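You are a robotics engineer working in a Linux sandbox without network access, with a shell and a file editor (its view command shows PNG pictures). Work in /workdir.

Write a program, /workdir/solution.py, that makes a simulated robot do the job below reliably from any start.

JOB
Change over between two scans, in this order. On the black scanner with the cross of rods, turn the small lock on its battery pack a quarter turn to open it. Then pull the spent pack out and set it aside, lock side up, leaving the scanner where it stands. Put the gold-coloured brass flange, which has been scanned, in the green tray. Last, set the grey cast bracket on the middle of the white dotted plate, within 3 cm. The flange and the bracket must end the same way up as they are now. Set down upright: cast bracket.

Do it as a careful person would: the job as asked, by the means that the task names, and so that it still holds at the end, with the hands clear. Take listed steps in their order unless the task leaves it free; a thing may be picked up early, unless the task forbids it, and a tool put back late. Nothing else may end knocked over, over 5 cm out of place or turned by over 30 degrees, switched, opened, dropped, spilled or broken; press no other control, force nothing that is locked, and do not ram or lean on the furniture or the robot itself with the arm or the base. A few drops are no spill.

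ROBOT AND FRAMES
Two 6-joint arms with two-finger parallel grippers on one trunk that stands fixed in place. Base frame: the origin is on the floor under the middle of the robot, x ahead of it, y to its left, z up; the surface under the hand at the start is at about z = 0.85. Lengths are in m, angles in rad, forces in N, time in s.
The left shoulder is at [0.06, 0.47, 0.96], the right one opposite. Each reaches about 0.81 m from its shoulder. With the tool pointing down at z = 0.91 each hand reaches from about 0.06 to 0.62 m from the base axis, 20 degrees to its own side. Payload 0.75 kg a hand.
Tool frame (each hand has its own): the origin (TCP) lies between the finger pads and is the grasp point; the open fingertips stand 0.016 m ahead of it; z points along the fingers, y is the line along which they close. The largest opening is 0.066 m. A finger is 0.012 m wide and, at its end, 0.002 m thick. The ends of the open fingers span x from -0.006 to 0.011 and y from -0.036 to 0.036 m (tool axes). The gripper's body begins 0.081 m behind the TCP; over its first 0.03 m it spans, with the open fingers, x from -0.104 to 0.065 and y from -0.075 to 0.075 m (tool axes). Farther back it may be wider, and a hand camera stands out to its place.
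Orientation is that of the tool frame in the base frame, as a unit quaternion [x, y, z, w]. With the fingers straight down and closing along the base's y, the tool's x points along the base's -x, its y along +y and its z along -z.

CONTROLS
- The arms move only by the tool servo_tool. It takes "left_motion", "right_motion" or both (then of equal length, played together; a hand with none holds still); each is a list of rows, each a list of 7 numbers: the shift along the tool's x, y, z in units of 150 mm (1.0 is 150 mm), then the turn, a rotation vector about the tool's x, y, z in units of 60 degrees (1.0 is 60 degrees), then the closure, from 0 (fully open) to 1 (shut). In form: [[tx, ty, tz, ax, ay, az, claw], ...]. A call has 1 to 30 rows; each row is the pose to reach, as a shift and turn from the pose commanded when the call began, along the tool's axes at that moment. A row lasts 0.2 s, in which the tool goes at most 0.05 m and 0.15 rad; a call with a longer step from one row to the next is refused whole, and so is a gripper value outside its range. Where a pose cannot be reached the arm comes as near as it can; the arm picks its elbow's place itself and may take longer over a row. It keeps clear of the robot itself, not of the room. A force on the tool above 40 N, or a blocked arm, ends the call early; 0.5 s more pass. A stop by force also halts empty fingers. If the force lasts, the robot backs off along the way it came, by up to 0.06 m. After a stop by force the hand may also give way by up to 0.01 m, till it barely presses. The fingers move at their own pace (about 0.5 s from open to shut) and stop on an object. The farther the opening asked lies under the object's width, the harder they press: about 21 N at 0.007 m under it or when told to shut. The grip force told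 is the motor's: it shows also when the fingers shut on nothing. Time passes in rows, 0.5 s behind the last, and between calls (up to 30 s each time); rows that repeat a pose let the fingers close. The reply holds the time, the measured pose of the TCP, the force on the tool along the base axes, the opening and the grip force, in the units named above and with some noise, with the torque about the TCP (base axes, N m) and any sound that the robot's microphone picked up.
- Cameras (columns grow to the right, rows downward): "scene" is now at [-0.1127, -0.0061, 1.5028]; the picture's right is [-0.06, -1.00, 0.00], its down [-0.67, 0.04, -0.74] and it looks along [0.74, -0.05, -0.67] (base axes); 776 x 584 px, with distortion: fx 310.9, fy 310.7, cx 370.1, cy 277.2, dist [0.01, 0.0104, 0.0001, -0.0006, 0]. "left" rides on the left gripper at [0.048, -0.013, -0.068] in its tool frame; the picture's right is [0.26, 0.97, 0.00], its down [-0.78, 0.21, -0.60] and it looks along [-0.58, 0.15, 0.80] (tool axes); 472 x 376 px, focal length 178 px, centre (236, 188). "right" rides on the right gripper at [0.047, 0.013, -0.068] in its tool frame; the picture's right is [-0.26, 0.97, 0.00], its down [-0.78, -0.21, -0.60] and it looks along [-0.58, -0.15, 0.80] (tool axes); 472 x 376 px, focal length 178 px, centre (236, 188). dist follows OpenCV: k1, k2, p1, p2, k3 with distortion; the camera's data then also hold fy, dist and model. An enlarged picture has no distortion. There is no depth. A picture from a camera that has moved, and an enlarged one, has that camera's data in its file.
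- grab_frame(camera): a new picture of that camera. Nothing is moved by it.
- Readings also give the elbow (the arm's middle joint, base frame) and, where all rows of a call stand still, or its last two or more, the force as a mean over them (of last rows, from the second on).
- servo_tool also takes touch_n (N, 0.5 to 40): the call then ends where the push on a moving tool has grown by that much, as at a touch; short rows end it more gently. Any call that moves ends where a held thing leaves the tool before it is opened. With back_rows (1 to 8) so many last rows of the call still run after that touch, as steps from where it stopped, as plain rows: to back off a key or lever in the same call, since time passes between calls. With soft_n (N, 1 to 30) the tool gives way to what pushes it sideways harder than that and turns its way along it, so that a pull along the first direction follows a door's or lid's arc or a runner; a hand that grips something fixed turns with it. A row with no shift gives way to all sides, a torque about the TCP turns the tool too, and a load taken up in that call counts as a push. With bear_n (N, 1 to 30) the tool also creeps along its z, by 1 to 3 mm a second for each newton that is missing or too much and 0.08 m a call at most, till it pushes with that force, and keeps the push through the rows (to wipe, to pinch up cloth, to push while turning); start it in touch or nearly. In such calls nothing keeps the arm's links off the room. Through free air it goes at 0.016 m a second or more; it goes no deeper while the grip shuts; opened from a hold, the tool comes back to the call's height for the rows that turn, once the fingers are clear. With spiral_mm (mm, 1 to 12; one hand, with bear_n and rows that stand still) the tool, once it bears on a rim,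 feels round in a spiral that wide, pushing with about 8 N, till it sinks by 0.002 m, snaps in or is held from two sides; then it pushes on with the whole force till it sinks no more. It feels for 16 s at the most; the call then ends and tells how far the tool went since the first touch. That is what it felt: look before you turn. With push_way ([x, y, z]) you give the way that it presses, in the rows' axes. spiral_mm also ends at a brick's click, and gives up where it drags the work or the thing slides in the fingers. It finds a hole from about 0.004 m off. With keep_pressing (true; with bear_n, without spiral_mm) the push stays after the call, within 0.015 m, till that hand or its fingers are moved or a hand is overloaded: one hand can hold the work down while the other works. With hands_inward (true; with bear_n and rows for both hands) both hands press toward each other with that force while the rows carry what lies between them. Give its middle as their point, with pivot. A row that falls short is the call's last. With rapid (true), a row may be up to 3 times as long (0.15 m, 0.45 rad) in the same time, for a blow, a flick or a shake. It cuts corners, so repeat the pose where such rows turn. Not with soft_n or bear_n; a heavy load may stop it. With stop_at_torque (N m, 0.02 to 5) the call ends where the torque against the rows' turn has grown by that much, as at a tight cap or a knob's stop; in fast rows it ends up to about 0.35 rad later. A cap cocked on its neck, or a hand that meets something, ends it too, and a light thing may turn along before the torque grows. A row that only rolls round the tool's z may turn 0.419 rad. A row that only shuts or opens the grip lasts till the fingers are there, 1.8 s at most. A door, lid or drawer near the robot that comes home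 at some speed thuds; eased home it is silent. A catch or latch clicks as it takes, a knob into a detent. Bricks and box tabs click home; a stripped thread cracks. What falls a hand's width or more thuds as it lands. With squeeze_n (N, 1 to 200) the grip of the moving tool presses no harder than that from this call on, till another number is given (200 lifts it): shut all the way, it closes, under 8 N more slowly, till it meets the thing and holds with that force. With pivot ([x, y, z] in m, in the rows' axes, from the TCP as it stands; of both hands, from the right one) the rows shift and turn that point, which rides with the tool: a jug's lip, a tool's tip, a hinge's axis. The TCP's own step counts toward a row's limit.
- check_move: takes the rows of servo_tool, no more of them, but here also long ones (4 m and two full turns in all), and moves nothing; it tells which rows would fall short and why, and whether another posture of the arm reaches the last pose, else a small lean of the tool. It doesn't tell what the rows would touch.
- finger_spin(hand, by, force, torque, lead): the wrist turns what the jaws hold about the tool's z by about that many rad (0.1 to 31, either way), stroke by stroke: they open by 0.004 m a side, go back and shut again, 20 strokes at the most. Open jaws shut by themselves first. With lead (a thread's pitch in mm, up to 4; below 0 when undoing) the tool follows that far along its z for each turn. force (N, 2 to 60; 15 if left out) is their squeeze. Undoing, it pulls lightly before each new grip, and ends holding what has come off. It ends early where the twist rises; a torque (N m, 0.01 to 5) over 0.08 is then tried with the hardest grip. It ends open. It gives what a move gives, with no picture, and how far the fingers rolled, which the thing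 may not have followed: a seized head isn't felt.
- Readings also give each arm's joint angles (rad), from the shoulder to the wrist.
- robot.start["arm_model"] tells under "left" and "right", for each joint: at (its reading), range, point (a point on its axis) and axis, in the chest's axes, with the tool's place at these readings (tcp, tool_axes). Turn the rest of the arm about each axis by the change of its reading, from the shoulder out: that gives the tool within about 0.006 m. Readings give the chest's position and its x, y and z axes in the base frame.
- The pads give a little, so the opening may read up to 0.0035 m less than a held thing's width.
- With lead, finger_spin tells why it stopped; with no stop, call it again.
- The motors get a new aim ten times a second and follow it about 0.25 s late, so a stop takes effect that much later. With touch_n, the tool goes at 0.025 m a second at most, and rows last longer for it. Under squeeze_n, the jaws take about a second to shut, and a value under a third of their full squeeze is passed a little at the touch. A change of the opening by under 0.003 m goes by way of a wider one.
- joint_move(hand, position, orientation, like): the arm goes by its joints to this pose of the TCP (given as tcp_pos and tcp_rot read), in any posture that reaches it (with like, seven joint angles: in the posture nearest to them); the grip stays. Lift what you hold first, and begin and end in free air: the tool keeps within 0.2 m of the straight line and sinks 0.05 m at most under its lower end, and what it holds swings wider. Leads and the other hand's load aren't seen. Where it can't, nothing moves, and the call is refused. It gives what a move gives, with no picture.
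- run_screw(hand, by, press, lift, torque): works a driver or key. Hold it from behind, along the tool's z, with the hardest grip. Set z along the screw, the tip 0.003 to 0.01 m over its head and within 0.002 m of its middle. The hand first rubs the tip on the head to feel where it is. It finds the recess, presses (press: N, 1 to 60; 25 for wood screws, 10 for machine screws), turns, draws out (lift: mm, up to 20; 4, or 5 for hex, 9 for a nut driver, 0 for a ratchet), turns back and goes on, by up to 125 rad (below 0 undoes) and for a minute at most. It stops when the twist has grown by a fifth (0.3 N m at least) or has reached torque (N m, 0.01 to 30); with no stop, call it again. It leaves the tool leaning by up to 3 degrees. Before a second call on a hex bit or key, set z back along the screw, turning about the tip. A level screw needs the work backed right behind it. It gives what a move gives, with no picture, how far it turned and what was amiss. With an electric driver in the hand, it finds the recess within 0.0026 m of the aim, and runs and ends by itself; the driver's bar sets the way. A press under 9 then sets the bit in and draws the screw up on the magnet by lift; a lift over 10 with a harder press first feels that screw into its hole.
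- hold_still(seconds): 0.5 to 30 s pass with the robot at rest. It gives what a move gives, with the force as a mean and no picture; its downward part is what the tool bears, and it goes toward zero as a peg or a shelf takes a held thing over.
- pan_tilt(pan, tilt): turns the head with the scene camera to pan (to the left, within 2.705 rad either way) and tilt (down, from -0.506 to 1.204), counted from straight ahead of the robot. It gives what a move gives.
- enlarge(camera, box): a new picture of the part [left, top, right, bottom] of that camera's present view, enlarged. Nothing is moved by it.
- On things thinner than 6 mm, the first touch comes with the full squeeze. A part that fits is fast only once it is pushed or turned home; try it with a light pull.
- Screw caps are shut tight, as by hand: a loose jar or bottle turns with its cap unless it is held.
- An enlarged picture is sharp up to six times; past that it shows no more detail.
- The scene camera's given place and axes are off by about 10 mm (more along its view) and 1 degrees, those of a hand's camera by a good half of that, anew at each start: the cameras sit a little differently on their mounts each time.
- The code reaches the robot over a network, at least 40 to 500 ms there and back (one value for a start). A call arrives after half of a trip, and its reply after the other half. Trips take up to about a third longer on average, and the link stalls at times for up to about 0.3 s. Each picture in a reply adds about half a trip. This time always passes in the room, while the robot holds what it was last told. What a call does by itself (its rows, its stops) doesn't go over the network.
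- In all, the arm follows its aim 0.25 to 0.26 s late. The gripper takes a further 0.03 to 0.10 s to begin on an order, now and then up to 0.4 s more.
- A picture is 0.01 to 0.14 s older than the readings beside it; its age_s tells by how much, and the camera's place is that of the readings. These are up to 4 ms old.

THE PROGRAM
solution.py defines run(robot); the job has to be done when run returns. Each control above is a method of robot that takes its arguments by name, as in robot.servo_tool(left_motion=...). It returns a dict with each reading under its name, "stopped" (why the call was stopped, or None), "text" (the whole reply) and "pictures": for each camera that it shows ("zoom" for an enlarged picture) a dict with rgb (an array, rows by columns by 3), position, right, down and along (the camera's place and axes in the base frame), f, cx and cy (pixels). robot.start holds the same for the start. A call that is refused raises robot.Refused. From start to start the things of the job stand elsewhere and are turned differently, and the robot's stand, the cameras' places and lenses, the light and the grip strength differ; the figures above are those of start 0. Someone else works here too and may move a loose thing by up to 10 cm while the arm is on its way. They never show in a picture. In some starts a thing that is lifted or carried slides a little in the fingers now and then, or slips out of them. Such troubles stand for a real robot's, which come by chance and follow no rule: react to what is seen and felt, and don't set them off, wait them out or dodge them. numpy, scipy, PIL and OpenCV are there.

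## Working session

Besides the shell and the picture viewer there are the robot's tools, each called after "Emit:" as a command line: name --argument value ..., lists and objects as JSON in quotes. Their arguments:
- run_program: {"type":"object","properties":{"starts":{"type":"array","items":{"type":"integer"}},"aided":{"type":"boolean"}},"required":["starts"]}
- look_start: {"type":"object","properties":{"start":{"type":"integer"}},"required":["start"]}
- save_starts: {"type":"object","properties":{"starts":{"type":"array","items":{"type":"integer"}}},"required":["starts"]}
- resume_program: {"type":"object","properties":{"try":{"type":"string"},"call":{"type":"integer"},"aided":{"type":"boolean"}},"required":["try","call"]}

Start 0 reads:
t: 0.0
left_tcp_pos: [0.2273, 0.6762, 1.1346]
left_tcp_rot: [0.0, 1.0, 0.001, 0.002]
left_wrist_force: [-0.6, 0.1, 0.0]
left_ft_torque: [-0.02, -0.01, -0.01]
left_finger_gap: 0.066
left_gripper_force: 0.2
left_joint angles: [-0.89, -0.283, 0.0, 1.62, 0.002, 1.803, -0.892]
left_elbow: [0.0432, 0.4491, 1.265]
right_tcp_pos: [0.3003, -0.4698, 1.1585]
right_tcp_rot: [0.0, 1.0, 0.0, -0.003]
right_wrist_force: [-0.4, 0.6, -1.1]
right_ft_torque: [-0.04, -0.02, 0.0]
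right_finger_gap: 0.066
right_gripper_force: 0.0
right_joint angles: [0.0, -0.335, 0.0, 1.583, 0.0, 1.901, 0.0]
right_elbow: [0.0171, -0.4699, 1.2631]
chest position: [0.0001, 0.0, 0.9599]
chest axes: [[1.0, 0.0, 0.0], [0.0, 1.0, 0.0], [0.0, 0.0, 1.0]]
head pan, tilt: [-0.065, 0.738]
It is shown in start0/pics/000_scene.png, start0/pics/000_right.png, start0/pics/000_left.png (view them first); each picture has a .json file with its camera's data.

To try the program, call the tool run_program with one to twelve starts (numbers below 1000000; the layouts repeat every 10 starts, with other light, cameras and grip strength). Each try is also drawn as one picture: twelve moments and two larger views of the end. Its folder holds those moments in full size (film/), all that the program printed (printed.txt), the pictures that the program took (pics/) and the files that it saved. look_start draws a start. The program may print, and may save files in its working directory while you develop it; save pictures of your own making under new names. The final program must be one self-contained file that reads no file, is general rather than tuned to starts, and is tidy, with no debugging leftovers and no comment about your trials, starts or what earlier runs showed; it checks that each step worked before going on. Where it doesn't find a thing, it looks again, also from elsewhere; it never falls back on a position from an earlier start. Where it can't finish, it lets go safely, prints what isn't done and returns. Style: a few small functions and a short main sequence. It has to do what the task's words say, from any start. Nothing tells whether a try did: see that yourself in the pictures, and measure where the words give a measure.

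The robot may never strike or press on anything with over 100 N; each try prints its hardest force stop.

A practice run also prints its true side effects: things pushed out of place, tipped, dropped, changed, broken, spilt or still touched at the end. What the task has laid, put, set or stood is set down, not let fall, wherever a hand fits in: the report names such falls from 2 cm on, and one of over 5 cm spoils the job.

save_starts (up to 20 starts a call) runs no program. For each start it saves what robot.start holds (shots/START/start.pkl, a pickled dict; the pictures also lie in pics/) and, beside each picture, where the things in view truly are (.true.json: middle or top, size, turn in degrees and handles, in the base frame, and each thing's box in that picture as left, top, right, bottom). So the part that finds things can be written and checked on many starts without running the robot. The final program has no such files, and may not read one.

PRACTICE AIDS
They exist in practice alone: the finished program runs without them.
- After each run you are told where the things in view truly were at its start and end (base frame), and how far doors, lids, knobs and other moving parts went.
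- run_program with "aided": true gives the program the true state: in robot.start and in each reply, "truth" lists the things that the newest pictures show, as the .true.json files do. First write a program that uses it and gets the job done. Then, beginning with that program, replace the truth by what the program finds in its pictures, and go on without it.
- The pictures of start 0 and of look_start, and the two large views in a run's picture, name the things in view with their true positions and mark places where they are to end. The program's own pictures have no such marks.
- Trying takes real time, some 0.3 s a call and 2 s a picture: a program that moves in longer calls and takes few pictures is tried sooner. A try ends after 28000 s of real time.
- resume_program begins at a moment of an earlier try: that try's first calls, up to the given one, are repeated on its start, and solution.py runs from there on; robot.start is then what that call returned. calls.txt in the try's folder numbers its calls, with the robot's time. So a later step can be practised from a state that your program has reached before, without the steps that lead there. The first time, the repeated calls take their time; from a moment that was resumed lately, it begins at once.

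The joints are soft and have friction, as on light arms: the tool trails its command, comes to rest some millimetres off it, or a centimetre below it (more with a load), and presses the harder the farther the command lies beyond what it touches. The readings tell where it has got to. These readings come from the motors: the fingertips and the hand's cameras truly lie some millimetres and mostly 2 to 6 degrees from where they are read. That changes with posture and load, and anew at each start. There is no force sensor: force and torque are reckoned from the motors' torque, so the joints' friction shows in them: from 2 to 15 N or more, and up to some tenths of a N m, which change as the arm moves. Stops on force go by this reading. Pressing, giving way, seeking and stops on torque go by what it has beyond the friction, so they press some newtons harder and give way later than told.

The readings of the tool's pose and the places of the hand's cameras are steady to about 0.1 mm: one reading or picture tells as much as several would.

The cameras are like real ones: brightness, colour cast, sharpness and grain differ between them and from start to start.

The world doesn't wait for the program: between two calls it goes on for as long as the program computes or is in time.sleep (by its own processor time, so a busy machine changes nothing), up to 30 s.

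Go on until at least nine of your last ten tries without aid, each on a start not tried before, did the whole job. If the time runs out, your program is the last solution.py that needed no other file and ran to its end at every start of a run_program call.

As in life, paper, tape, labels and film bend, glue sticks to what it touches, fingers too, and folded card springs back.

```bash
cd /workdir && ls -laR . | head -50 && cat start0/pics/*.json; nproc; free -g; python3 -c "import cv2, numpy, scipy; print(cv2.__version__, numpy.__version__, scipy.__version__)"
```

```text
.:
total 16
drwxr-xr-x  4 agent agent 4096 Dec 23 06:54 .
drwxr-xr-x 22 root  root  4096 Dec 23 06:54 ..
drwxr-xr-x  2 agent agent 4096 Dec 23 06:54 pics
drwxr-xr-x  3 agent agent 4096 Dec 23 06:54 start0

./pics:
total 8
drwxr-xr-x 2 agent agent 4096 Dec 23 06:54 .
drwxr-xr-x 4 agent agent 4096 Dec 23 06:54 ..

./start0:
total 12
drwxr-xr-x 3 agent agent 4096 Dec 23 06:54 .
drwxr-xr-x 4 agent agent 4096 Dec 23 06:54 ..
drwxr-xr-x 2 agent agent 4096 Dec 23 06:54 pics

./start0/pics:
total 1188
drwxr-xr-x 2 agent agent   4096 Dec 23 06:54 .
drwxr-xr-x 3 agent agent   4096 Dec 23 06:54 ..
-rw-r--r-- 1 agent agent    196 Jan  1  1970 000_left.json
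-rw-r--r-- 1 agent agent 246252 Jan  1  1970 000_left.png
-rw-r--r-- 1 agent agent    196 Jan  1  1970 000_right.json
-rw-r--r-- 1 agent agent 247652 Jan  1  1970 000_right.png
-rw-r--r-- 1 agent agent    277 Jan  1  1970 000_scene.json
-rw-r--r-- 1 agent agent 693704 Jan  1  1970 000_scene.png
{"position": [0.1798, 0.6637, 1.2026], "right": [-0.2557, 0.9668, 0.0008], "down": [0.7727, 0.2038, 0.6012], "along": [0.581, 0.1543, -0.799], "f": 178.3, "cx": 236.0, "cy": 188.0, "age_s": 0.029}{"position": [0.2533, -0.4573, 1.2273], "right": [0.2571, 0.9664, 0.0], "down": [0.7783, -0.207, 0.5928], "along": [0.5729, -0.1524, -0.8053], "f": 178.3, "cx": 236.0, "cy": 188.0, "age_s": 0.017}{"position": [-0.1127, -0.0061, 1.5028], "right": [-0.0647, -0.9979, 0.0], "down": [-0.6715, 0.0435, -0.7397], "along": [0.7381, -0.0478, -0.6729], "f": 310.9, "cx": 370.1, "cy": 277.2, "fy": 310.7, "dist": [0.01, 0.0104, 0.0001, -0.0006, 0], "model": "radial", "age_s": 0.023}2
               total        used        free      shared  buff/cache   available
Mem:               3           0           3           0           0           3
Swap:              0           0           0
4.12.0 2.3.5 1.16.1
```

View /workdir/start0/pics/000_scene.png

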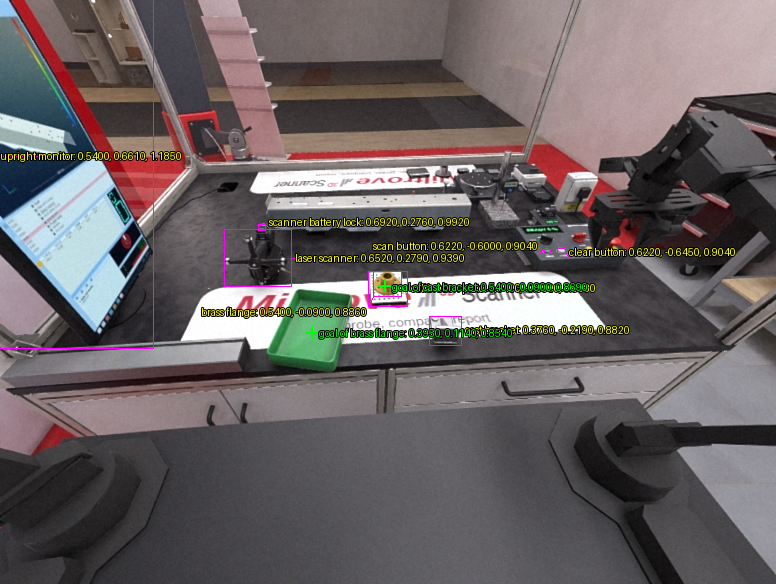

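View /workdir/start0/pics/000_right.png

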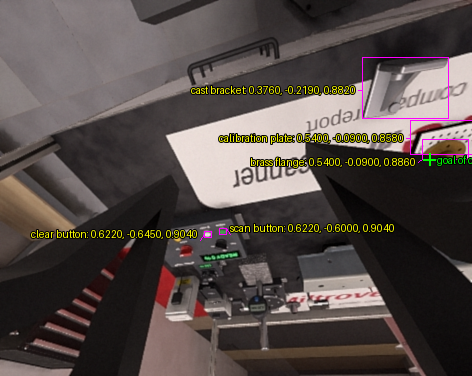

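View /workdir/start0/pics/000_left.png

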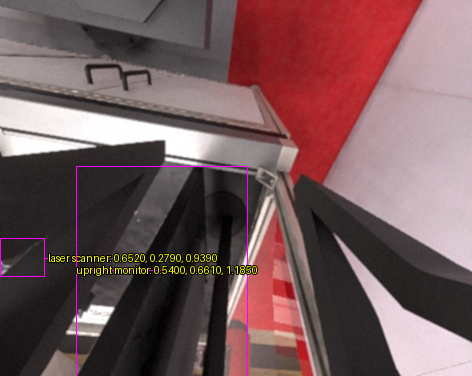

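Emit:
save_starts --starts '[0,1,2,3,4,5,6,7,8,9,10,11,12,13,14,15,16,17,18,19]'

```text
shots/0: start.pkl, pics/000_scene.true.json, pics/000_right.true.json, pics/000_left.true.json
shots/1: start.pkl, pics/000_scene.true.json, pics/000_right.true.json, pics/000_left.true.json
shots/2: start.pkl, pics/000_scene.true.json, pics/000_right.true.json, pics/000_left.true.json
shots/3: start.pkl, pics/000_scene.true.json, pics/000_right.true.json, pics/000_left.true.json
shots/4: start.pkl, pics/000_scene.true.json, pics/000_right.true.json, pics/000_left.true.json
shots/5: start.pkl, pics/000_scene.true.json, pics/000_right.true.json, pics/000_left.true.json
shots/6: start.pkl, pics/000_scene.true.json, pics/000_right.true.json, pics/000_left.true.json
shots/7: start.pkl, pics/000_scene.true.json, pics/000_right.true.json, pics/000_left.true.json
shots/8: start.pkl, pics/000_scene.true.json, pics/000_right.true.json, pics/000_left.true.json
shots/9: start.pkl, pics/000_scene.true.json, pics/000_right.true.json, pics/000_left.true.json
shots/10: start.pkl, pics/000_scene.true.json, pics/000_right.true.json, pics/000_left.true.json
shots/11: start.pkl, pics/000_scene.true.json, pics/000_right.true.json, pics/000_left.true.json
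shots/12: start.pkl, pics/000_scene.true.json, pics/000_right.true.json, pics/000_left.true.json
shots/13: start.pkl, pics/000_scene.true.json, pics/000_right.true.json, pics/000_left.true.json
shots/14: start.pkl, pics/000_scene.true.json, pics/000_right.true.json, pics/000_left.true.json
shots/15: start.pkl, pics/000_scene.true.json, pics/000_right.true.json, pics/000_left.true.json
shots/16: start.pkl, pics/000_scene.true.json, pics/000_right.true.json, pics/000_left.true.json
start 17: the simulator could not run this start; take another
shots/18: start.pkl, pics/000_scene.true.json, pics/000_right.true.json, pics/000_left.true.json
shots/19: start.pkl, pics/000_scene.true.json, pics/000_right.true.json, pics/000_left.true.json
```

Emit:
look_start --start 1

```text
t: 0.0
left_tcp_pos: [0.209, 0.6886, 1.1363]
left_tcp_rot: [0.003, 1.0, -0.002, 0.0]
left_wrist_force: [-0.1, -0.5, -0.7]
left_ft_torque: [0.01, 0.03, 0.02]
left_finger_gap: 0.0659
left_gripper_force: 0.1
left_joint angles: [-0.974, -0.283, 0.0, 1.613, 0.0, 1.813, -0.979]
left_elbow: [0.045, 0.4481, 1.265]
right_tcp_pos: [0.2855, -0.0535, 1.1337]
right_tcp_rot: [-0.001, 1.0, -0.005, -0.003]
right_wrist_force: [-0.4, -1.1, -0.5]
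right_ft_torque: [0.02, 0.01, -0.02]
right_finger_gap: 0.0659
right_gripper_force: 0.1
right_joint angles: [1.075, 0.654, 0.0, 0.307, 0.0, 2.19, 1.073]
right_elbow: [0.169, -0.2681, 1.1619]
chest position: [-0.0002, 0.0, 0.9599]
chest axes: [[1.0, 0.0, 0.0], [0.0, 1.0, 0.0], [0.0, 0.0, 1.0]]
head pan, tilt: [0.002, 0.653]
pictures: runs/002_start1/pics/000_scene.png, runs/002_start1/pics/000_right.png, runs/002_start1/pics/000_left.png
```

```bash
cd /workdir && cat shots/0/pics/000_scene.true.json; echo; python3 -c "
import pickle
s=pickle.load(open('shots/0/start.pkl','rb'))
for k,v in s.items():
    if k=='pictures':
        for c,p in v.items(): print(c,{a:(b if a!='rgb' else b.shape) for a,b in p.items()})
    else: print(k,repr(v))
"
```

```text
{"time_s": 0.0, "things": [{"name": "scanner battery lock", "centre": [0.692, 0.276, 0.992], "handles": [[0.692, 0.276, 0.994]], "moves": "turns", "axis": [0.0, 0.0, 1.0], "pivot": [0.692, 0.276, 0.987], "now": 0.0, "shut_open": [0.0, 90.0], "box": [258, 224, 265, 230]}, {"name": "laser scanner", "centre": [0.652, 0.279, 0.939], "size": [0.174, 0.159, 0.179], "yaw": -94.0, "tilt": 0, "foot_top_z": [0.85, 1.029], "box": [224, 229, 291, 286]}, {"name": "brass flange", "centre": [0.54, -0.09, 0.886], "size": [0.08, 0.08, 0.04], "yaw": 0.0, "tilt": 0, "foot_top_z": [0.866, 0.906], "box": [373, 271, 401, 296]}, {"name": "pass tray", "top": [0.395, 0.114, 0.854], "size": [0.2, 0.14], "yaw": 167.0}, {"name": "cast bracket", "centre": [0.376, -0.219, 0.882], "size": [0.09, 0.06, 0.065], "yaw": 174.0, "tilt": 0, "foot_top_z": [0.85, 0.915], "box": [429, 316, 461, 345]}, {"name": "calibration plate", "centre": [0.54, -0.09, 0.858], "size": [0.13, 0.1, 0.016], "yaw": 0.0, "tilt": 0, "foot_top_z": [0.85, 0.866], "box": [368, 271, 407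, 306]}, {"name": "upright monitor", "centre": [0.54, 0.661, 1.185], "size": [0.37, 0.168, 0.671], "yaw": 0.0, "tilt": 0, "foot_top_z": [0.85, 1.521], "box": [-73, -40, 153, 348]}, {"name": "scan button", "centre": [0.622, -0.6, 0.904], "handles": [[0.622, -0.6, 0.908]], "moves": "slides", "axis": [0.0, 0.0, -1.0], "now": -0.0, "shut_open": [0.0, 0.003], "box": [544, 249, 550, 253]}, {"name": "clear button", "centre": [0.622, -0.645, 0.904], "handles": [[0.622, -0.645, 0.908]], "moves": "slides", "axis": [0.0, 0.0, -1.0], "now": -0.0, "shut_open": [0.0, 0.003], "box": [557, 248, 565, 253]}]}
stopped None
text 't: 0.0\nleft_tcp_pos: [0.2273, 0.6762, 1.1346]\nleft_tcp_rot: [0.0, 1.0, 0.001, 0.002]\nleft_wrist_force: [-0.6, 0.1, 0.0]\nleft_ft_torque: [-0.02, -0.01, -0.01]\nleft_finger_gap: 0.066\nleft_gripper_force: 0.2\nleft_joint angles: [-0.89, -0.283, 0.0, 1.62, 0.002, 1.803, -0.892]\nleft_elbow: [0.0432, 0.4491, 1.265]\nright_tcp_pos: [0.3003, -0.4698, 1.1585]\nright_tcp_rot: [0.0, 1.0, 0.0, -0.003]\nright_wrist_force: [-0.4, 0.6, -1.1]\nright_ft_torque: [-0.04, -0.02, 0.0]\nright_finger_gap: 0.066\nright_gripper_force: 0.0\nright_joint angles: [0.0, -0.335, 0.0, 1.583, 0.0, 1.901, 0.0]\nright_elbow: [0.0171, -0.4699, 1.2631]\nchest position: [0.0001, 0.0, 0.9599]\nchest axes: [[1.0, 0.0, 0.0], [0.0, 1.0, 0.0], [0.0, 0.0, 1.0]]\nhead pan, tilt: [-0.065, 0.738]'
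t 0.0
left_tcp_pos [0.2273, 0.6762, 1.1346]
left_tcp_rot [0.0, 1.0, 0.001, 0.002]
left_wrist_force [-0.6, 0.1, 0.0]
left_ft_torque [-0.02, -0.01, -0.01]
left_finger_gap 0.066
left_gripper_force 0.2
left_joint angles [-0.89, -0.283, 0.0, 1.62, 0.002, 1.803, -0.892]
left_elbow [0.0432, 0.4491, 1.265]
right_tcp_pos [0.3003, -0.4698, 1.1585]
right_tcp_rot [0.0, 1.0, 0.0, -0.003]
right_wrist_force [-0.4, 0.6, -1.1]
right_ft_torque [-0.04, -0.02, 0.0]
right_finger_gap 0.066
right_gripper_force 0.0
right_joint angles [0.0, -0.335, 0.0, 1.583, 0.0, 1.901, 0.0]
right_elbow [0.0171, -0.4699, 1.2631]
chest position [0.0001, 0.0, 0.9599]
chest axes [[1.0, 0.0, 0.0], [0.0, 1.0, 0.0], [0.0, 0.0, 1.0]]
head pan, tilt [-0.065, 0.738]
scene {'position': array([-0.1127, -0.0061,  1.5028]), 'right': array([-0.0647, -0.9979,  0.    ]), 'down': array([-0.6715,  0.0435, -0.7397]), 'along': array([ 0.7381, -0.0478, -0.6729]), 'f': 310.9, 'cx': 370.1, 'cy': 277.2, 'fy': 310.7, 'dist': array([ 0.01  ,  0.0104,  0.0001, -0.0006,  0.    ]), 'model': 'radial', 'age_s': 0.023, 'rgb': (584, 776, 3)}
right {'position': array([ 0.2533, -0.4573,  1.2273]), 'right': array([0.2571, 0.9664, 0.    ]), 'down': array([ 0.7783, -0.207 ,  0.5928]), 'along': array([ 0.5729, -0.1524, -0.8053]), 'f': 178.3, 'cx': 236.0, 'cy': 188.0, 'age_s': 0.017, 'rgb': (376, 472, 3)}
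left {'position': array([0.1798, 0.6637, 1.2026]), 'right': array([-2.557e-01,  9.668e-01,  8.000e-04]), 'down': array([0.7727, 0.2038, 0.6012]), 'along': array([ 0.581 ,  0.1543, -0.799 ]), 'f': 178.3, 'cx': 236.0, 'cy': 188.0, 'age_s': 0.029, 'rgb': (376, 472, 3)}
arm_model {'left': {'at': [-0.89064, -0.28344, 0.0, 1.61879, 0.00122, 1.8031, -0.89117], 'range': [[-3.05433, 3.05433], [-1.81514, 1.22173], [0.0, 0.0], [0.03491, 3.10669], [-3.05433, 3.05433], [-1.8326, 2.19911], [-3.05433, 3.05433]], 'point': [[0.06, 0.47, -0.0481], [0.06, 0.47, 0.0], [0.06, 0.47, 0.0], [0.0432, 0.4492, 0.3047], [0.1655, 0.6004, 0.3513], [0.2266, 0.676, 0.3747], [0.227, 0.6762, 0.2699]], 'axis': [[0.0, 0.0, -1.0], [-0.7775, 0.6289, 0.0], [0.0, 0.0, 0.0], [-0.7775, 0.6289, 0.0], [-0.6116, -0.756, -0.2333], [-0.7773, 0.6291, -0.0013], [-0.0029, -0.0017, 1.0]], 'slides': [False, False, False, False, False, False, False], 'tcp': [0.2273, 0.6763, 0.1749], 'tool_axes': [[-1.0, -0.0001, -0.0037], [-0.0001, 1.0, 0.0017], [0.0037, 0.0017, -1.0]]}, 'right': {'at': [-0.00052, -0.3358, 0.0, 1.58266, 0.00052, 1.90136, -0.00052], 'range': [[-3.05433, 3.05433], [-1.81514, 1.22173], [0.0, 0.0], [0.03491, 3.10669], [-3.05433, 3.05433], [-1.8326, 2.19911], [-3.05433, 3.05433]], 'point': [[0.06, -0.47, -0.048], [0.06, -0.47, 0.0], [0.06, -0.47, 0.0], [0.0174, -0.47, 0.3029], [0.207, -0.4701, 0.3665], [0.3018, -0.4701, 0.3983], [0.3011, -0.4701, 0.2936]], 'axis': [[0.0, 0.0, 1.0], [0.0006, 1.0, 0.0], [0.0, 0.0, 0.0], [0.0006, 1.0, 0.0], [0.948, -0.0005, 0.3183], [0.0004, 1.0, 0.0006], [-0.0067, 0.0006, -1.0]], 'slides': [False, False, False, False, False, False, False], 'tcp': [0.3005, -0.47, 0.1986], 'tool_axes': [[-1.0, 0.0006, 0.0059], [0.0006, 1.0, 0.0006], [-0.0059, 0.0006, -1.0]]}}
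```

View /workdir/runs/002_start1/pics/000_scene.png

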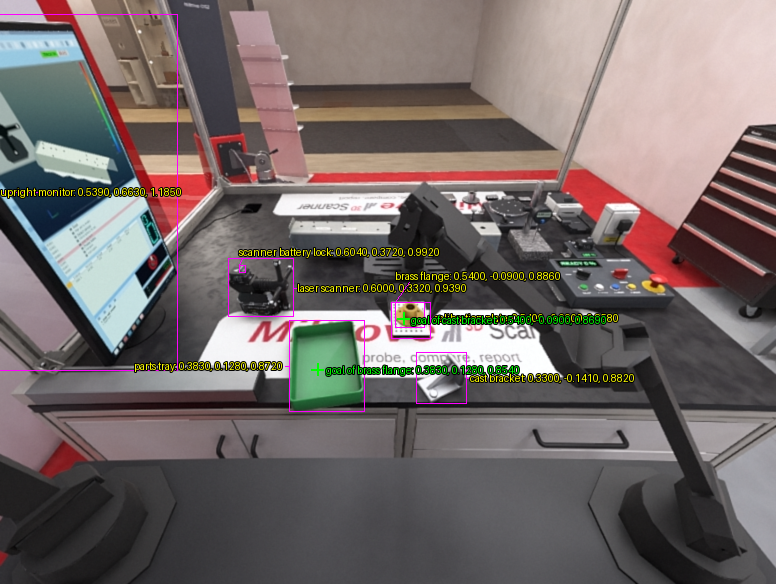

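```bash
cd /workdir && python3 -c "
import json,glob,pickle
for i in range(20):
    try: d=json.load(open(f'shots/{i}/pics/000_scene.true.json'))
    except: continue
    s=pickle.load(open(f'shots/{i}/start.pkl','rb'))
    print('==',i, s['left_tcp_pos'], s['right_tcp_pos'], s['head pan, tilt'], s['pictures']['scene']['position'], s['pictures']['scene']['f'])
    for t in d['things']:
        if 'button' in t['name']: continue
        print('   ',t['name'],t.get('centre',t.get('top')),t.get('size'),t.get('yaw'),t.get('now',''))
"
```

```text
== 0 [0.2273, 0.6762, 1.1346] [0.3003, -0.4698, 1.1585] [-0.065, 0.738] [-0.1127 -0.0061  1.5028] 310.9
    scanner battery lock [0.692, 0.276, 0.992] None None 0.0
    laser scanner [0.652, 0.279, 0.939] [0.174, 0.159, 0.179] -94.0 
    brass flange [0.54, -0.09, 0.886] [0.08, 0.08, 0.04] 0.0 
    pass tray [0.395, 0.114, 0.854] [0.2, 0.14] 167.0 
    cast bracket [0.376, -0.219, 0.882] [0.09, 0.06, 0.065] 174.0 
    calibration plate [0.54, -0.09, 0.858] [0.13, 0.1, 0.016] 0.0 
    upright monitor [0.54, 0.661, 1.185] [0.37, 0.168, 0.671] 0.0 
== 1 [0.209, 0.6886, 1.1363] [0.2855, -0.0535, 1.1337] [0.002, 0.653] [-1.083e-01  2.000e-04  1.511e+00] 327.8
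    scanner battery lock [0.604, 0.372, 0.992] None None 0.0
    laser scanner [0.6, 0.332, 0.939] [0.174, 0.159, 0.179] -6.0 
    brass flange [0.54, -0.09, 0.886] [0.08, 0.08, 0.04] 0.0 
    pass tray [0.383, 0.128, 0.854] [0.2, 0.14] 9.0 
    cast bracket [0.33, -0.141, 0.882] [0.09, 0.06, 0.065] -63.0 
    calibration plate [0.54, -0.09, 0.858] [0.13, 0.1, 0.016] 0.0 
    upright monitor [0.539, 0.663, 1.185] [0.37, 0.168, 0.671] -2.0 
    parts tray [0.383, 0.128, 0.872] [0.22, 0.16, 0.045] 9.0 
== 2 [0.2914, 0.7474, 1.1314] [0.2811, -0.0725, 1.1347] [0.084, 0.792] [-0.1158  0.0077  1.4977] 387.3
    scanner battery lock [0.614, 0.343, 0.992] None None 0.0
    laser scanner [0.653, 0.334, 0.939] [0.174, 0.159, 0.179] 78.0 
    brass flange [0.54, -0.19, 0.886] [0.08, 0.08, 0.04] 0.0 
    pass tray [0.418, 0.056, 0.854] [0.2, 0.14] 5.0 
    cast bracket [0.365, -0.224, 0.882] [0.09, 0.06, 0.065] 61.0 
    calibration plate [0.54, -0.19, 0.858] [0.13, 0.1, 0.016] 0.0 
    parts tray [0.418, 0.056, 0.872] [0.22, 0.16, 0.045] 5.0 
    upright monitor [0.54, 0.561, 1.185] [0.37, 0.168, 0.671] 0.0 
== 3 [0.2158, 0.685, 1.1348] [0.2839, -0.061, 1.1344] [0.037, 0.744] [-0.1128  0.0035  1.5023] 329.1
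    scanner battery lock [0.586, 0.345, 0.992] None None 0.0
    laser scanner [0.616, 0.32, 0.939] [0.174, 0.159, 0.179] 49.0 
    brass flange [0.54, -0.09, 0.886] [0.08, 0.08, 0.04] 0.0 
    pass tray [0.503, 0.097, 0.854] [0.2, 0.14] -177.0 
    cast bracket [0.374, -0.142, 0.882] [0.09, 0.06, 0.065] -66.0 
    calibration plate [0.54, -0.09, 0.858] [0.13, 0.1, 0.016] 0.0 
    upright monitor [0.54, 0.661, 1.185] [0.37, 0.168, 0.671] 0.0 
    parts tray [0.503, 0.097, 0.872] [0.22, 0.16, 0.045] -177.0 
== 4 [0.1971, 0.6972, 1.1334] [0.2745, -0.0936, 1.135] [-0.14, 0.721] [-0.1125 -0.0133  1.5044] 339.9
    scanner battery lock [0.589, 0.229, 0.992] None None 0.0
    laser scanner [0.611, 0.196, 0.939] [0.174, 0.159, 0.179] 33.0 
    brass flange [0.54, -0.19, 0.886] [0.08, 0.08, 0.04] 0.0 
    pass tray [0.366, -0.058, 0.854] [0.2, 0.14] -97.0 
    cast bracket [0.356, -0.239, 0.882] [0.09, 0.06, 0.065] -91.0 
    calibration plate [0.54, -0.19, 0.858] [0.13, 0.1, 0.016] 0.0 
    parts tray [0.366, -0.058, 0.872] [0.22, 0.16, 0.045] -97.0 
    upright monitor [0.538, 0.564, 1.185] [0.37, 0.168, 0.671] -4.0 
== 5 [0.3964, 0.7941, 1.1325] [0.2722, -0.0998, 1.1347] [0.035, 0.838] [-0.1182  0.0031  1.4936] 371.4
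    scanner battery lock [0.617, 0.201, 0.992] None None 0.0
    laser scanner [0.656, 0.209, 0.939] [0.174, 0.159, 0.179] 102.0 
    brass flange [0.54, -0.19, 0.886] [0.08, 0.08, 0.04] 0.0 
    pass tray [0.375, 0.005, 0.854] [0.2, 0.14] -107.0 
    cast bracket [0.333, -0.206, 0.882] [0.09, 0.06, 0.065] 116.0 
    calibration plate [0.54, -0.19, 0.858] [0.13, 0.1, 0.016] 0.0 
    upright monitor [0.54, 0.561, 1.185] [0.37, 0.168, 0.671] 0.0 
    parts tray [0.375, 0.005, 0.872] [0.22, 0.16, 0.045] -107.0 
== 6 [0.2298, 0.6784, 1.1281] [0.2769, -0.0885, 1.1352] [-0.14, 0.627] [-0.1082 -0.014   1.5136] 338.0
    scanner battery lock [0.669, 0.354, 0.992] None None 0.0
    laser scanner [0.709, 0.354, 0.939] [0.174, 0.159, 0.179] 90.0 
    brass flange [0.59, -0.14, 0.886] [0.08, 0.08, 0.04] 0.0 
    pass tray [0.622, 0.075, 0.854] [0.2, 0.14] 143.0 
    cast bracket [0.448, -0.246, 0.882] [0.09, 0.06, 0.065] 148.0 
    calibration plate [0.59, -0.14, 0.858] [0.13, 0.1, 0.016] 0.0 
    upright monitor [0.59, 0.611, 1.185] [0.37, 0.168, 0.671] 0.0 
== 7 [0.2649, 0.6465, 1.1275] [0.2621, -0.1247, 1.1641] [-0.131, 0.649] [-0.109  -0.0129  1.5114] 402.8
    scanner battery lock [0.712, 0.226, 0.992] None None 0.0
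    laser scanner [0.752, 0.229, 0.939] [0.174, 0.159, 0.179] 95.0 
    brass flange [0.54, -0.29, 0.886] [0.08, 0.08, 0.04] 0.0 
    pass tray [0.525, -0.045, 0.854] [0.2, 0.14] -34.0 
    cast bracket [0.339, -0.253, 0.882] [0.09, 0.06, 0.065] 84.0 
    calibration plate [0.54, -0.29, 0.858] [0.13, 0.1, 0.016] 0.0 
    upright monitor [0.54, 0.461, 1.185] [0.37, 0.168, 0.671] 0.0 
    parts tray [0.525, -0.045, 0.872] [0.22, 0.16, 0.045] -34.0 
== 8 [0.3071, 0.7338, 1.1324] [0.2672, -0.1119, 1.1357] [0.01, 0.658] [-1.0850e-01  1.0000e-03  1.5106e+00] 355.3
    scanner battery lock [0.576, 0.33, 0.992] None None 0.0
    laser scanner [0.603, 0.3, 0.939] [0.174, 0.159, 0.179] 43.0 
    brass flange [0.54, -0.19, 0.886] [0.08, 0.08, 0.04] 0.0 
    pass tray [0.564, 0.017, 0.854] [0.2, 0.14] -116.0 
    cast bracket [0.33, -0.32, 0.882] [0.09, 0.06, 0.065] 12.0 
    calibration plate [0.54, -0.19, 0.858] [0.13, 0.1, 0.016] 0.0 
    upright monitor [0.54, 0.561, 1.185] [0.37, 0.168, 0.671] 0.0 
    parts tray [0.564, 0.017, 0.872] [0.22, 0.16, 0.045] -116.0 
== 9 [0.2235, 0.6796, 1.1369] [0.2757, -0.092, 1.1351] [0.07, 0.812] [-0.1167  0.0063  1.496 ] 326.5
    scanner battery lock [0.622, 0.292, 0.992] None None 0.0
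    laser scanner [0.661, 0.284, 0.939] [0.174, 0.159, 0.179] 79.0 
    brass flange [0.54, -0.09, 0.886] [0.08, 0.08, 0.04] 0.0 
    pass tray [0.414, 0.144, 0.854] [0.2, 0.14] 41.0 
    cast bracket [0.425, -0.195, 0.882] [0.09, 0.06, 0.065] -2.0 
    calibration plate [0.54, -0.09, 0.858] [0.13, 0.1, 0.016] 0.0 
    upright monitor [0.54, 0.661, 1.185] [0.37, 0.168, 0.671] 0.0 
    parts tray [0.414, 0.144, 0.872] [0.22, 0.16, 0.045] 41.0 
== 10 [0.2269, 0.6768, 1.1346] [0.272, -0.1004, 1.1356] [0.042, 0.77] [-0.1143  0.0039  1.4998] 401.2
    scanner battery lock [0.692, 0.276, 0.992] None None 0.0
    laser scanner [0.652, 0.279, 0.939] [0.174, 0.159, 0.179] -94.0 
    brass flange [0.54, -0.09, 0.886] [0.08, 0.08, 0.04] 0.0 
    pass tray [0.395, 0.114, 0.854] [0.2, 0.14] 167.0 
    cast bracket [0.376, -0.219, 0.882] [0.09, 0.06, 0.065] 174.0 
    calibration plate [0.54, -0.09, 0.858] [0.13, 0.1, 0.016] 0.0 
    upright monitor [0.54, 0.661, 1.185] [0.37, 0.168, 0.671] 0.0 
    parts tray [0.395, 0.114, 0.872] [0.22, 0.16, 0.045] 167.0 
== 11 [0.2086, 0.6887, 1.134] [0.3005, -0.4703, 1.1581] [0.037, 0.77] [-0.1143  0.0034  1.4998] 348.5
    scanner battery lock [0.604, 0.372, 0.992] None None 0.0
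    laser scanner [0.6, 0.332, 0.939] [0.174, 0.159, 0.179] -6.0 
    brass flange [0.54, -0.09, 0.886] [0.08, 0.08, 0.04] 0.0 
    pass tray [0.383, 0.128, 0.854] [0.2, 0.14] 9.0 
    cast bracket [0.33, -0.141, 0.882] [0.09, 0.06, 0.065] -63.0 
    calibration plate [0.54, -0.09, 0.858] [0.13, 0.1, 0.016] 0.0 
    upright monitor [0.541, 0.666, 1.185] [0.37, 0.168, 0.671] -5.0 
== 12 [0.2917, 0.7468, 1.1348] [0.2811, -0.0724, 1.1346] [-0.037, 0.754] [-0.1133 -0.0034  1.5012] 409.8
    scanner battery lock [0.614, 0.343, 0.992] None None 0.0
    laser scanner [0.653, 0.334, 0.939] [0.174, 0.159, 0.179] 78.0 
    brass flange [0.54, -0.19, 0.886] [0.08, 0.08, 0.04] 0.0 
    pass tray [0.418, 0.056, 0.854] [0.2, 0.14] 5.0 
    cast bracket [0.365, -0.224, 0.882] [0.09, 0.06, 0.065] 61.0 
    calibration plate [0.54, -0.19, 0.858] [0.13, 0.1, 0.016] 0.0 
    parts tray [0.418, 0.056, 0.872] [0.22, 0.16, 0.045] 5.0 
    upright monitor [0.54, 0.561, 1.185] [0.37, 0.168, 0.671] 0.0 
== 13 [0.2161, 0.6852, 1.1634] [0.2789, -0.0794, 1.1346] [0.335, 0.834] [-0.1228  0.0292  1.4939] 387.0
    scanner battery lock [0.586, 0.345, 0.992] None None 0.0
    laser scanner [0.616, 0.32, 0.939] [0.174, 0.159, 0.179] 49.0 
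    brass flange [0.54, -0.09, 0.886] [0.08, 0.08, 0.04] 0.0 
    pass tray [0.503, 0.097, 0.854] [0.2, 0.14] -177.0 
    cast bracket [0.374, -0.142, 0.882] [0.09, 0.06, 0.065] -66.0 
    calibration plate [0.54, -0.09, 0.858] [0.13, 0.1, 0.016] 0.0 
    upright monitor [0.54, 0.661, 1.185] [0.37, 0.168, 0.671] 0.0 
    parts tray [0.503, 0.097, 0.872] [0.22, 0.16, 0.045] -177.0 
== 14 [0.1975, 0.6972, 1.1339] [0.2741, -0.0954, 1.1349] [0.077, 0.876] [-0.1207  0.0067  1.4903] 303.9
    scanner battery lock [0.589, 0.229, 0.992] None None 0.0
    laser scanner [0.611, 0.196, 0.939] [0.174, 0.159, 0.179] 33.0 
    brass flange [0.54, -0.19, 0.886] [0.08, 0.08, 0.04] 0.0 
    pass tray [0.366, -0.058, 0.854] [0.2, 0.14] -97.0 
    cast bracket [0.356, -0.239, 0.882] [0.09, 0.06, 0.065] -91.0 
    calibration plate [0.54, -0.19, 0.858] [0.13, 0.1, 0.016] 0.0 
    parts tray [0.366, -0.058, 0.872] [0.22, 0.16, 0.045] -97.0 
    upright monitor [0.539, 0.563, 1.185] [0.37, 0.168, 0.671] -2.0 
== 15 [0.3965, 0.794, 1.1346] [0.2745, -0.0936, 1.135] [0.031, 0.777] [-0.1145  0.0029  1.4991] 396.9
    scanner battery lock [0.617, 0.201, 0.992] None None 0.0
    laser scanner [0.656, 0.209, 0.939] [0.174, 0.159, 0.179] 102.0 
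    brass flange [0.54, -0.19, 0.886] [0.08, 0.08, 0.04] 0.0 
    pass tray [0.375, 0.005, 0.854] [0.2, 0.14] -107.0 
    cast bracket [0.333, -0.206, 0.882] [0.09, 0.06, 0.065] 116.0 
    calibration plate [0.54, -0.19, 0.858] [0.13, 0.1, 0.016] 0.0 
    upright monitor [0.54, 0.561, 1.185] [0.37, 0.168, 0.671] 0.0 
    parts tray [0.375, 0.005, 0.872] [0.22, 0.16, 0.045] -107.0 
== 16 [0.2277, 0.6774, 1.132] [0.2779, -0.0855, 1.1353] [0.007, 0.695] [-1.1030e-01  6.0000e-04  1.5068e+00] 356.4
    scanner battery lock [0.669, 0.354, 0.992] None None 0.0
    laser scanner [0.709, 0.354, 0.939] [0.174, 0.159, 0.179] 90.0 
    brass flange [0.59, -0.14, 0.886] [0.08, 0.08, 0.04] 0.0 
    pass tray [0.622, 0.075, 0.854] [0.2, 0.14] 143.0 
    cast bracket [0.448, -0.246, 0.882] [0.09, 0.06, 0.065] 148.0 
    calibration plate [0.59, -0.14, 0.858] [0.13, 0.1, 0.016] 0.0 
    upright monitor [0.59, 0.611, 1.185] [0.37, 0.168, 0.671] 0.0 
== 18 [0.3107, 0.7372, 1.1272] [0.2795, -0.0775, 1.1349] [0.138, 0.883] [-0.1217  0.0119  1.4897] 321.0
    scanner battery lock [0.576, 0.33, 0.992] None None 0.0
    laser scanner [0.603, 0.3, 0.939] [0.174, 0.159, 0.179] 43.0 
    brass flange [0.54, -0.19, 0.886] [0.08, 0.08, 0.04] 0.0 
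    pass tray [0.564, 0.017, 0.854] [0.2, 0.14] -116.0 
    cast bracket [0.33, -0.32, 0.882] [0.09, 0.06, 0.065] 12.0 
    calibration plate [0.54, -0.19, 0.858] [0.13, 0.1, 0.016] 0.0 
    upright monitor [0.536, 0.561, 1.185] [0.37, 0.168, 0.671] -8.0 
    parts tray [0.564, 0.017, 0.872] [0.22, 0.16, 0.045] -116.0 
== 19 [0.2229, 0.6798, 1.1364] [0.2741, -0.0954, 1.1352] [-0.028, 0.705] [-0.1109 -0.0028  1.5059] 321.7
    scanner battery lock [0.622, 0.292, 0.992] None None 0.0
    laser scanner [0.661, 0.284, 0.939] [0.174, 0.159, 0.179] 79.0 
    brass flange [0.54, -0.09, 0.886] [0.08, 0.08, 0.04] 0.0 
    pass tray [0.414, 0.144, 0.854] [0.2, 0.14] 41.0 
    cast bracket [0.425, -0.195, 0.882] [0.09, 0.06, 0.065] -2.0 
    calibration plate [0.54, -0.09, 0.858] [0.13, 0.1, 0.016] 0.0 
    upright monitor [0.54, 0.661, 1.185] [0.37, 0.168, 0.671] 0.0 
    parts tray [0.414, 0.144, 0.872] [0.22, 0.16, 0.045] 41.0 
```

```bash
cd /workdir && cat > solution.py << 'EOF'
import numpy as np, cv2
def run(robot):
    s = robot.start
    print(s.keys())
    print([x for x in dir(robot) if not x.startswith('_')])
    for t in s['truth']: print(t)
    print(type(s['truth']))
    for t in s['truth']:
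        if t['name'] in ('laser scanner','brass flange','cast bracket','parts tray'):
            b = t['box']
            if isinstance(b, dict): b = b['scene']
            cx, cy = (b[0]+b[2])/2, (b[1]+b[3])/2
            r = robot.enlarge(camera='scene', box=[int(cx-60), int(cy-45), int(cx+60), int(cy+45)])
            print(r.keys(), r['text'])
            for c,p in r['pictures'].items(): print(c, {a:(b if a!='rgb' else b.shape) for a,b in p.items()})
EOF
```

```text
(no output)
```

Emit:
run_program --starts '[0,2]' --aided true

```text
start 0: the program crashed; ended at 0 s after 0 calls; force stops 0; side effects: none; picture: runs/003_start0/film.png
truly, at the start (base frame, m): scanner battery lock middle [0.692, 0.276, 0.992], turned to 0.0 degrees (shut 0.0, open 90.0); laser scanner middle [0.652, 0.279, 0.939], turned -94.0 degrees; brass flange middle [0.54, -0.09, 0.886], turned 0.0 degrees; pass tray top [0.395, 0.114, 0.854], turned 167.0 degrees; cast bracket middle [0.376, -0.219, 0.882], turned 174.0 degrees; calibration plate middle [0.54, -0.09, 0.858], turned 0.0 degrees; upright monitor middle [0.54, 0.661, 1.185], turned 0.0 degrees; scan button middle [0.622, -0.6, 0.904], slid to -0.0 (shut 0.0, open 0.003); clear button middle [0.622, -0.645, 0.904], slid to -0.0 (shut 0.0, open 0.003)
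truly, at the end (base frame, m): scanner battery lock middle [0.692, 0.276, 0.992], turned to 0.0 degrees (shut 0.0, open 90.0); laser scanner middle [0.652, 0.279, 0.939], turned -94.0 degrees; brass flange middle [0.54, -0.09, 0.886], turned 0.0 degrees; pass tray top [0.395, 0.114, 0.854], turned 167.0 degrees; cast bracket middle [0.376, -0.219, 0.882], turned 174.0 degrees; calibration plate middle [0.54, -0.09, 0.858], turned 0.0 degrees; upright monitor middle [0.54, 0.661, 1.185], turned 0.0 degrees; scan button middle [0.622, -0.6, 0.904], slid to -0.0 (shut 0.0, open 0.003); clear button middle [0.622, -0.645, 0.904], slid to -0.0 (shut 0.0, open 0.003)
truly, parts that move: scanner battery lock turns from 0 (shut) to 90 (open) degrees: 0 at the start, 0 to 0 on the way, 0 at the end; scan button slides from 0 (shut) to 3 (open) mm: -0 at the start, -0 to -0 on the way, -0 at the end; clear button slides from 0 (shut) to 3 (open) mm: -0 at the start, -0 to -0 on the way, -0 at the end
dict_keys(['stopped', 'text', 't', 'left_tcp_pos', 'left_tcp_rot', 'left_wrist_force', 'left_ft_torque', 'left_finger_gap', 'left_gripper_force', 'left_joint angles', 'left_elbow', 'right_tcp_pos', 'right_tcp_rot', 'right_wrist_force', 'right_ft_torque', 'right_finger_gap', 'right_gripper_force', 'right_joint angles', 'right_elbow', 'chest position', 'chest axes', 'head pan, tilt', 'truth', 'pictures', 'arm_model'])
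['Refused', 'start']
{'name': 'scanner battery lock', 'centre': [0.692, 0.276, 0.992], 'handles': [[0.692, 0.276, 0.994]], 'moves': 'turns', 'axis': [0.0, 0.0, 1.0], 'pivot': [0.692, 0.276, 0.987], 'now': 0.0, 'shut_open': [0.0, 90.0]}
{'name': 'laser scanner', 'centre': [0.652, 0.279, 0.939], 'size': [0.174, 0.159, 0.179], 'yaw': -94.0, 'tilt': 0, 'foot_top_z': [0.85, 1.029]}
{'name': 'brass flange', 'centre': [0.54, -0.09, 0.886], 'size': [0.08, 0.08, 0.04], 'yaw': 0.0, 'tilt': 0, 'foot_top_z': [0.866, 0.906]}
{'name': 'pass tray', 'top': [0.395, 0.114, 0.854], 'size': [0.2, 0.14], 'yaw': 167.0}
{'name': 'cast bracket', 'centre': [0.376, -0.219, 0.882], 'size': [0.09, 0.06, 0.065], 'yaw': 174.0, 'tilt': 0, 'foot_top_z': [0.85, 0.915]}
{'name': 'calibration plate', 'centre': [0.54, -0.09, 0.858], 'size': [0.13, 0.1, 0.016], 'yaw': 0.0, 'tilt': 0, 'foot_top_z': [0.85, 0.866]}
{'name': 'upright monitor', 'centre': [0.54, 0.661, 1.185], 'size': [0.37, 0.168, 0.671], 'yaw': 0.0, 'tilt': 0, 'foot_top_z': [0.85, 1.521]}
{'name': 'scan button', 'centre': [0.622, -0.6, 0.904], 'handles': [[0.622, -0.6, 0.908]], 'moves': 'slides', 'axis': [0.0, 0.0, -1.0], 'now': -0.0, 'shut_open': [0.0, 0.003]}
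{'name': 'clear button', 'centre': [0.622, -0.645, 0.904], 'handles': [[0.622, -0.645, 0.908]], 'moves': 'slides', 'axis': [0.0, 0.0, -1.0], 'now': -0.0, 'shut_open': [0.0, 0.003]}
<class 'list'>
Traceback (most recent call last):
  File "solution.py", line 10, in run
    b = t['box']
        ~^^^^^^^
KeyError: 'box'

start 2: the program crashed; ended at 0 s after 0 calls; force stops 0; side effects: none; picture: runs/003_start2/film.png
truly, at the start (base frame, m): scanner battery lock middle [0.614, 0.343, 0.992], turned to 0.0 degrees (shut 0.0, open 90.0); laser scanner middle [0.653, 0.334, 0.939], turned 78.0 degrees; brass flange middle [0.54, -0.19, 0.886], turned 0.0 degrees; pass tray top [0.418, 0.056, 0.854], turned 5.0 degrees; cast bracket middle [0.365, -0.224, 0.882], turned 61.0 degrees; calibration plate middle [0.54, -0.19, 0.858], turned 0.0 degrees; parts tray middle [0.418, 0.056, 0.872], turned 5.0 degrees; upright monitor middle [0.54, 0.561, 1.185], turned 0.0 degrees
truly, at the end (base frame, m): scanner battery lock middle [0.614, 0.343, 0.992], turned to 0.0 degrees (shut 0.0, open 90.0); laser scanner middle [0.653, 0.334, 0.939], turned 78.0 degrees; brass flange middle [0.54, -0.19, 0.886], turned 0.0 degrees; pass tray top [0.418, 0.056, 0.854], turned 5.0 degrees; cast bracket middle [0.365, -0.224, 0.882], turned 61.0 degrees; calibration plate middle [0.54, -0.19, 0.858], turned 0.0 degrees; parts tray middle [0.418, 0.056, 0.872], turned 5.0 degrees; upright monitor middle [0.54, 0.561, 1.185], turned 0.0 degrees
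truly, parts that move: scanner battery lock turns from 0 (shut) to 90 (open) degrees: 0 at the start, 0 to 0 on the way, 0 at the end
dict_keys(['stopped', 'text', 't', 'left_tcp_pos', 'left_tcp_rot', 'left_wrist_force', 'left_ft_torque', 'left_finger_gap', 'left_gripper_force', 'left_joint angles', 'left_elbow', 'right_tcp_pos', 'right_tcp_rot', 'right_wrist_force', 'right_ft_torque', 'right_finger_gap', 'right_gripper_force', 'right_joint angles', 'right_elbow', 'chest position', 'chest axes', 'head pan, tilt', 'truth', 'pictures', 'arm_model'])
['Refused', 'start']
{'name': 'scanner battery lock', 'centre': [0.614, 0.343, 0.992], 'handles': [[0.614, 0.343, 0.994]], 'moves': 'turns', 'axis': [0.0, 0.0, 1.0], 'pivot': [0.614, 0.343, 0.987], 'now': 0.0, 'shut_open': [0.0, 90.0]}
{'name': 'laser scanner', 'centre': [0.653, 0.334, 0.939], 'size': [0.174, 0.159, 0.179], 'yaw': 78.0, 'tilt': 0, 'foot_top_z': [0.85, 1.029]}
{'name': 'brass flange', 'centre': [0.54, -0.19, 0.886], 'size': [0.08, 0.08, 0.04], 'yaw': 0.0, 'tilt': 0, 'foot_top_z': [0.866, 0.906]}
{'name': 'pass tray', 'top': [0.418, 0.056, 0.854], 'size': [0.2, 0.14], 'yaw': 5.0}
{'name': 'cast bracket', 'centre': [0.365, -0.224, 0.882], 'size': [0.09, 0.06, 0.065], 'yaw': 61.0, 'tilt': 0, 'foot_top_z': [0.85, 0.915]}
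{'name': 'calibration plate', 'centre': [0.54, -0.19, 0.858], 'size': [0.13, 0.1, 0.016], 'yaw': 0.0, 'tilt': 0, 'foot_top_z': [0.85, 0.866]}
{'name': 'parts tray', 'centre': [0.418, 0.056, 0.872], 'size': [0.22, 0.16, 0.045], 'yaw': 5.0, 'tilt': 0, 'foot_top_z': [0.85, 0.895]}
{'name': 'upright monitor', 'centre': [0.54, 0.561, 1.185], 'size': [0.37, 0.168, 0.671], 'yaw': 0.0, 'tilt': 0, 'foot_top_z': [0.85, 1.521]}
<class 'list'>
Traceback (most recent call last):
  File "solution.py", line 10, in run
    b = t['box']
        ~^^^^^^^
KeyError: 'box'
```

```bash
cd /workdir && cat > solution.py << 'EOF'
import numpy as np, cv2
def proj(p, X):
    d = np.array(X)-p['position']
    z = d@p['along']
    return p['cx']+p['f']*(d@p['right'])/z, p['cy']+p['f']*(d@p['down'])/z
def run(robot):
    s = robot.start
    for t in s['truth']:
        if t['name'] in ('laser scanner','brass flange','cast bracket'):
            cx, cy = proj(s['pictures']['scene'], t['centre'])
            r = robot.enlarge(camera='scene', box=[int(cx-64), int(cy-48), int(cx+64), int(cy+48)])
            for c,p in r['pictures'].items(): print(c, {a:(b if a!='rgb' else b.shape) for a,b in p.items()})
    print(r.keys(), r['text'])
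EOF
```

```text
(no output)
```

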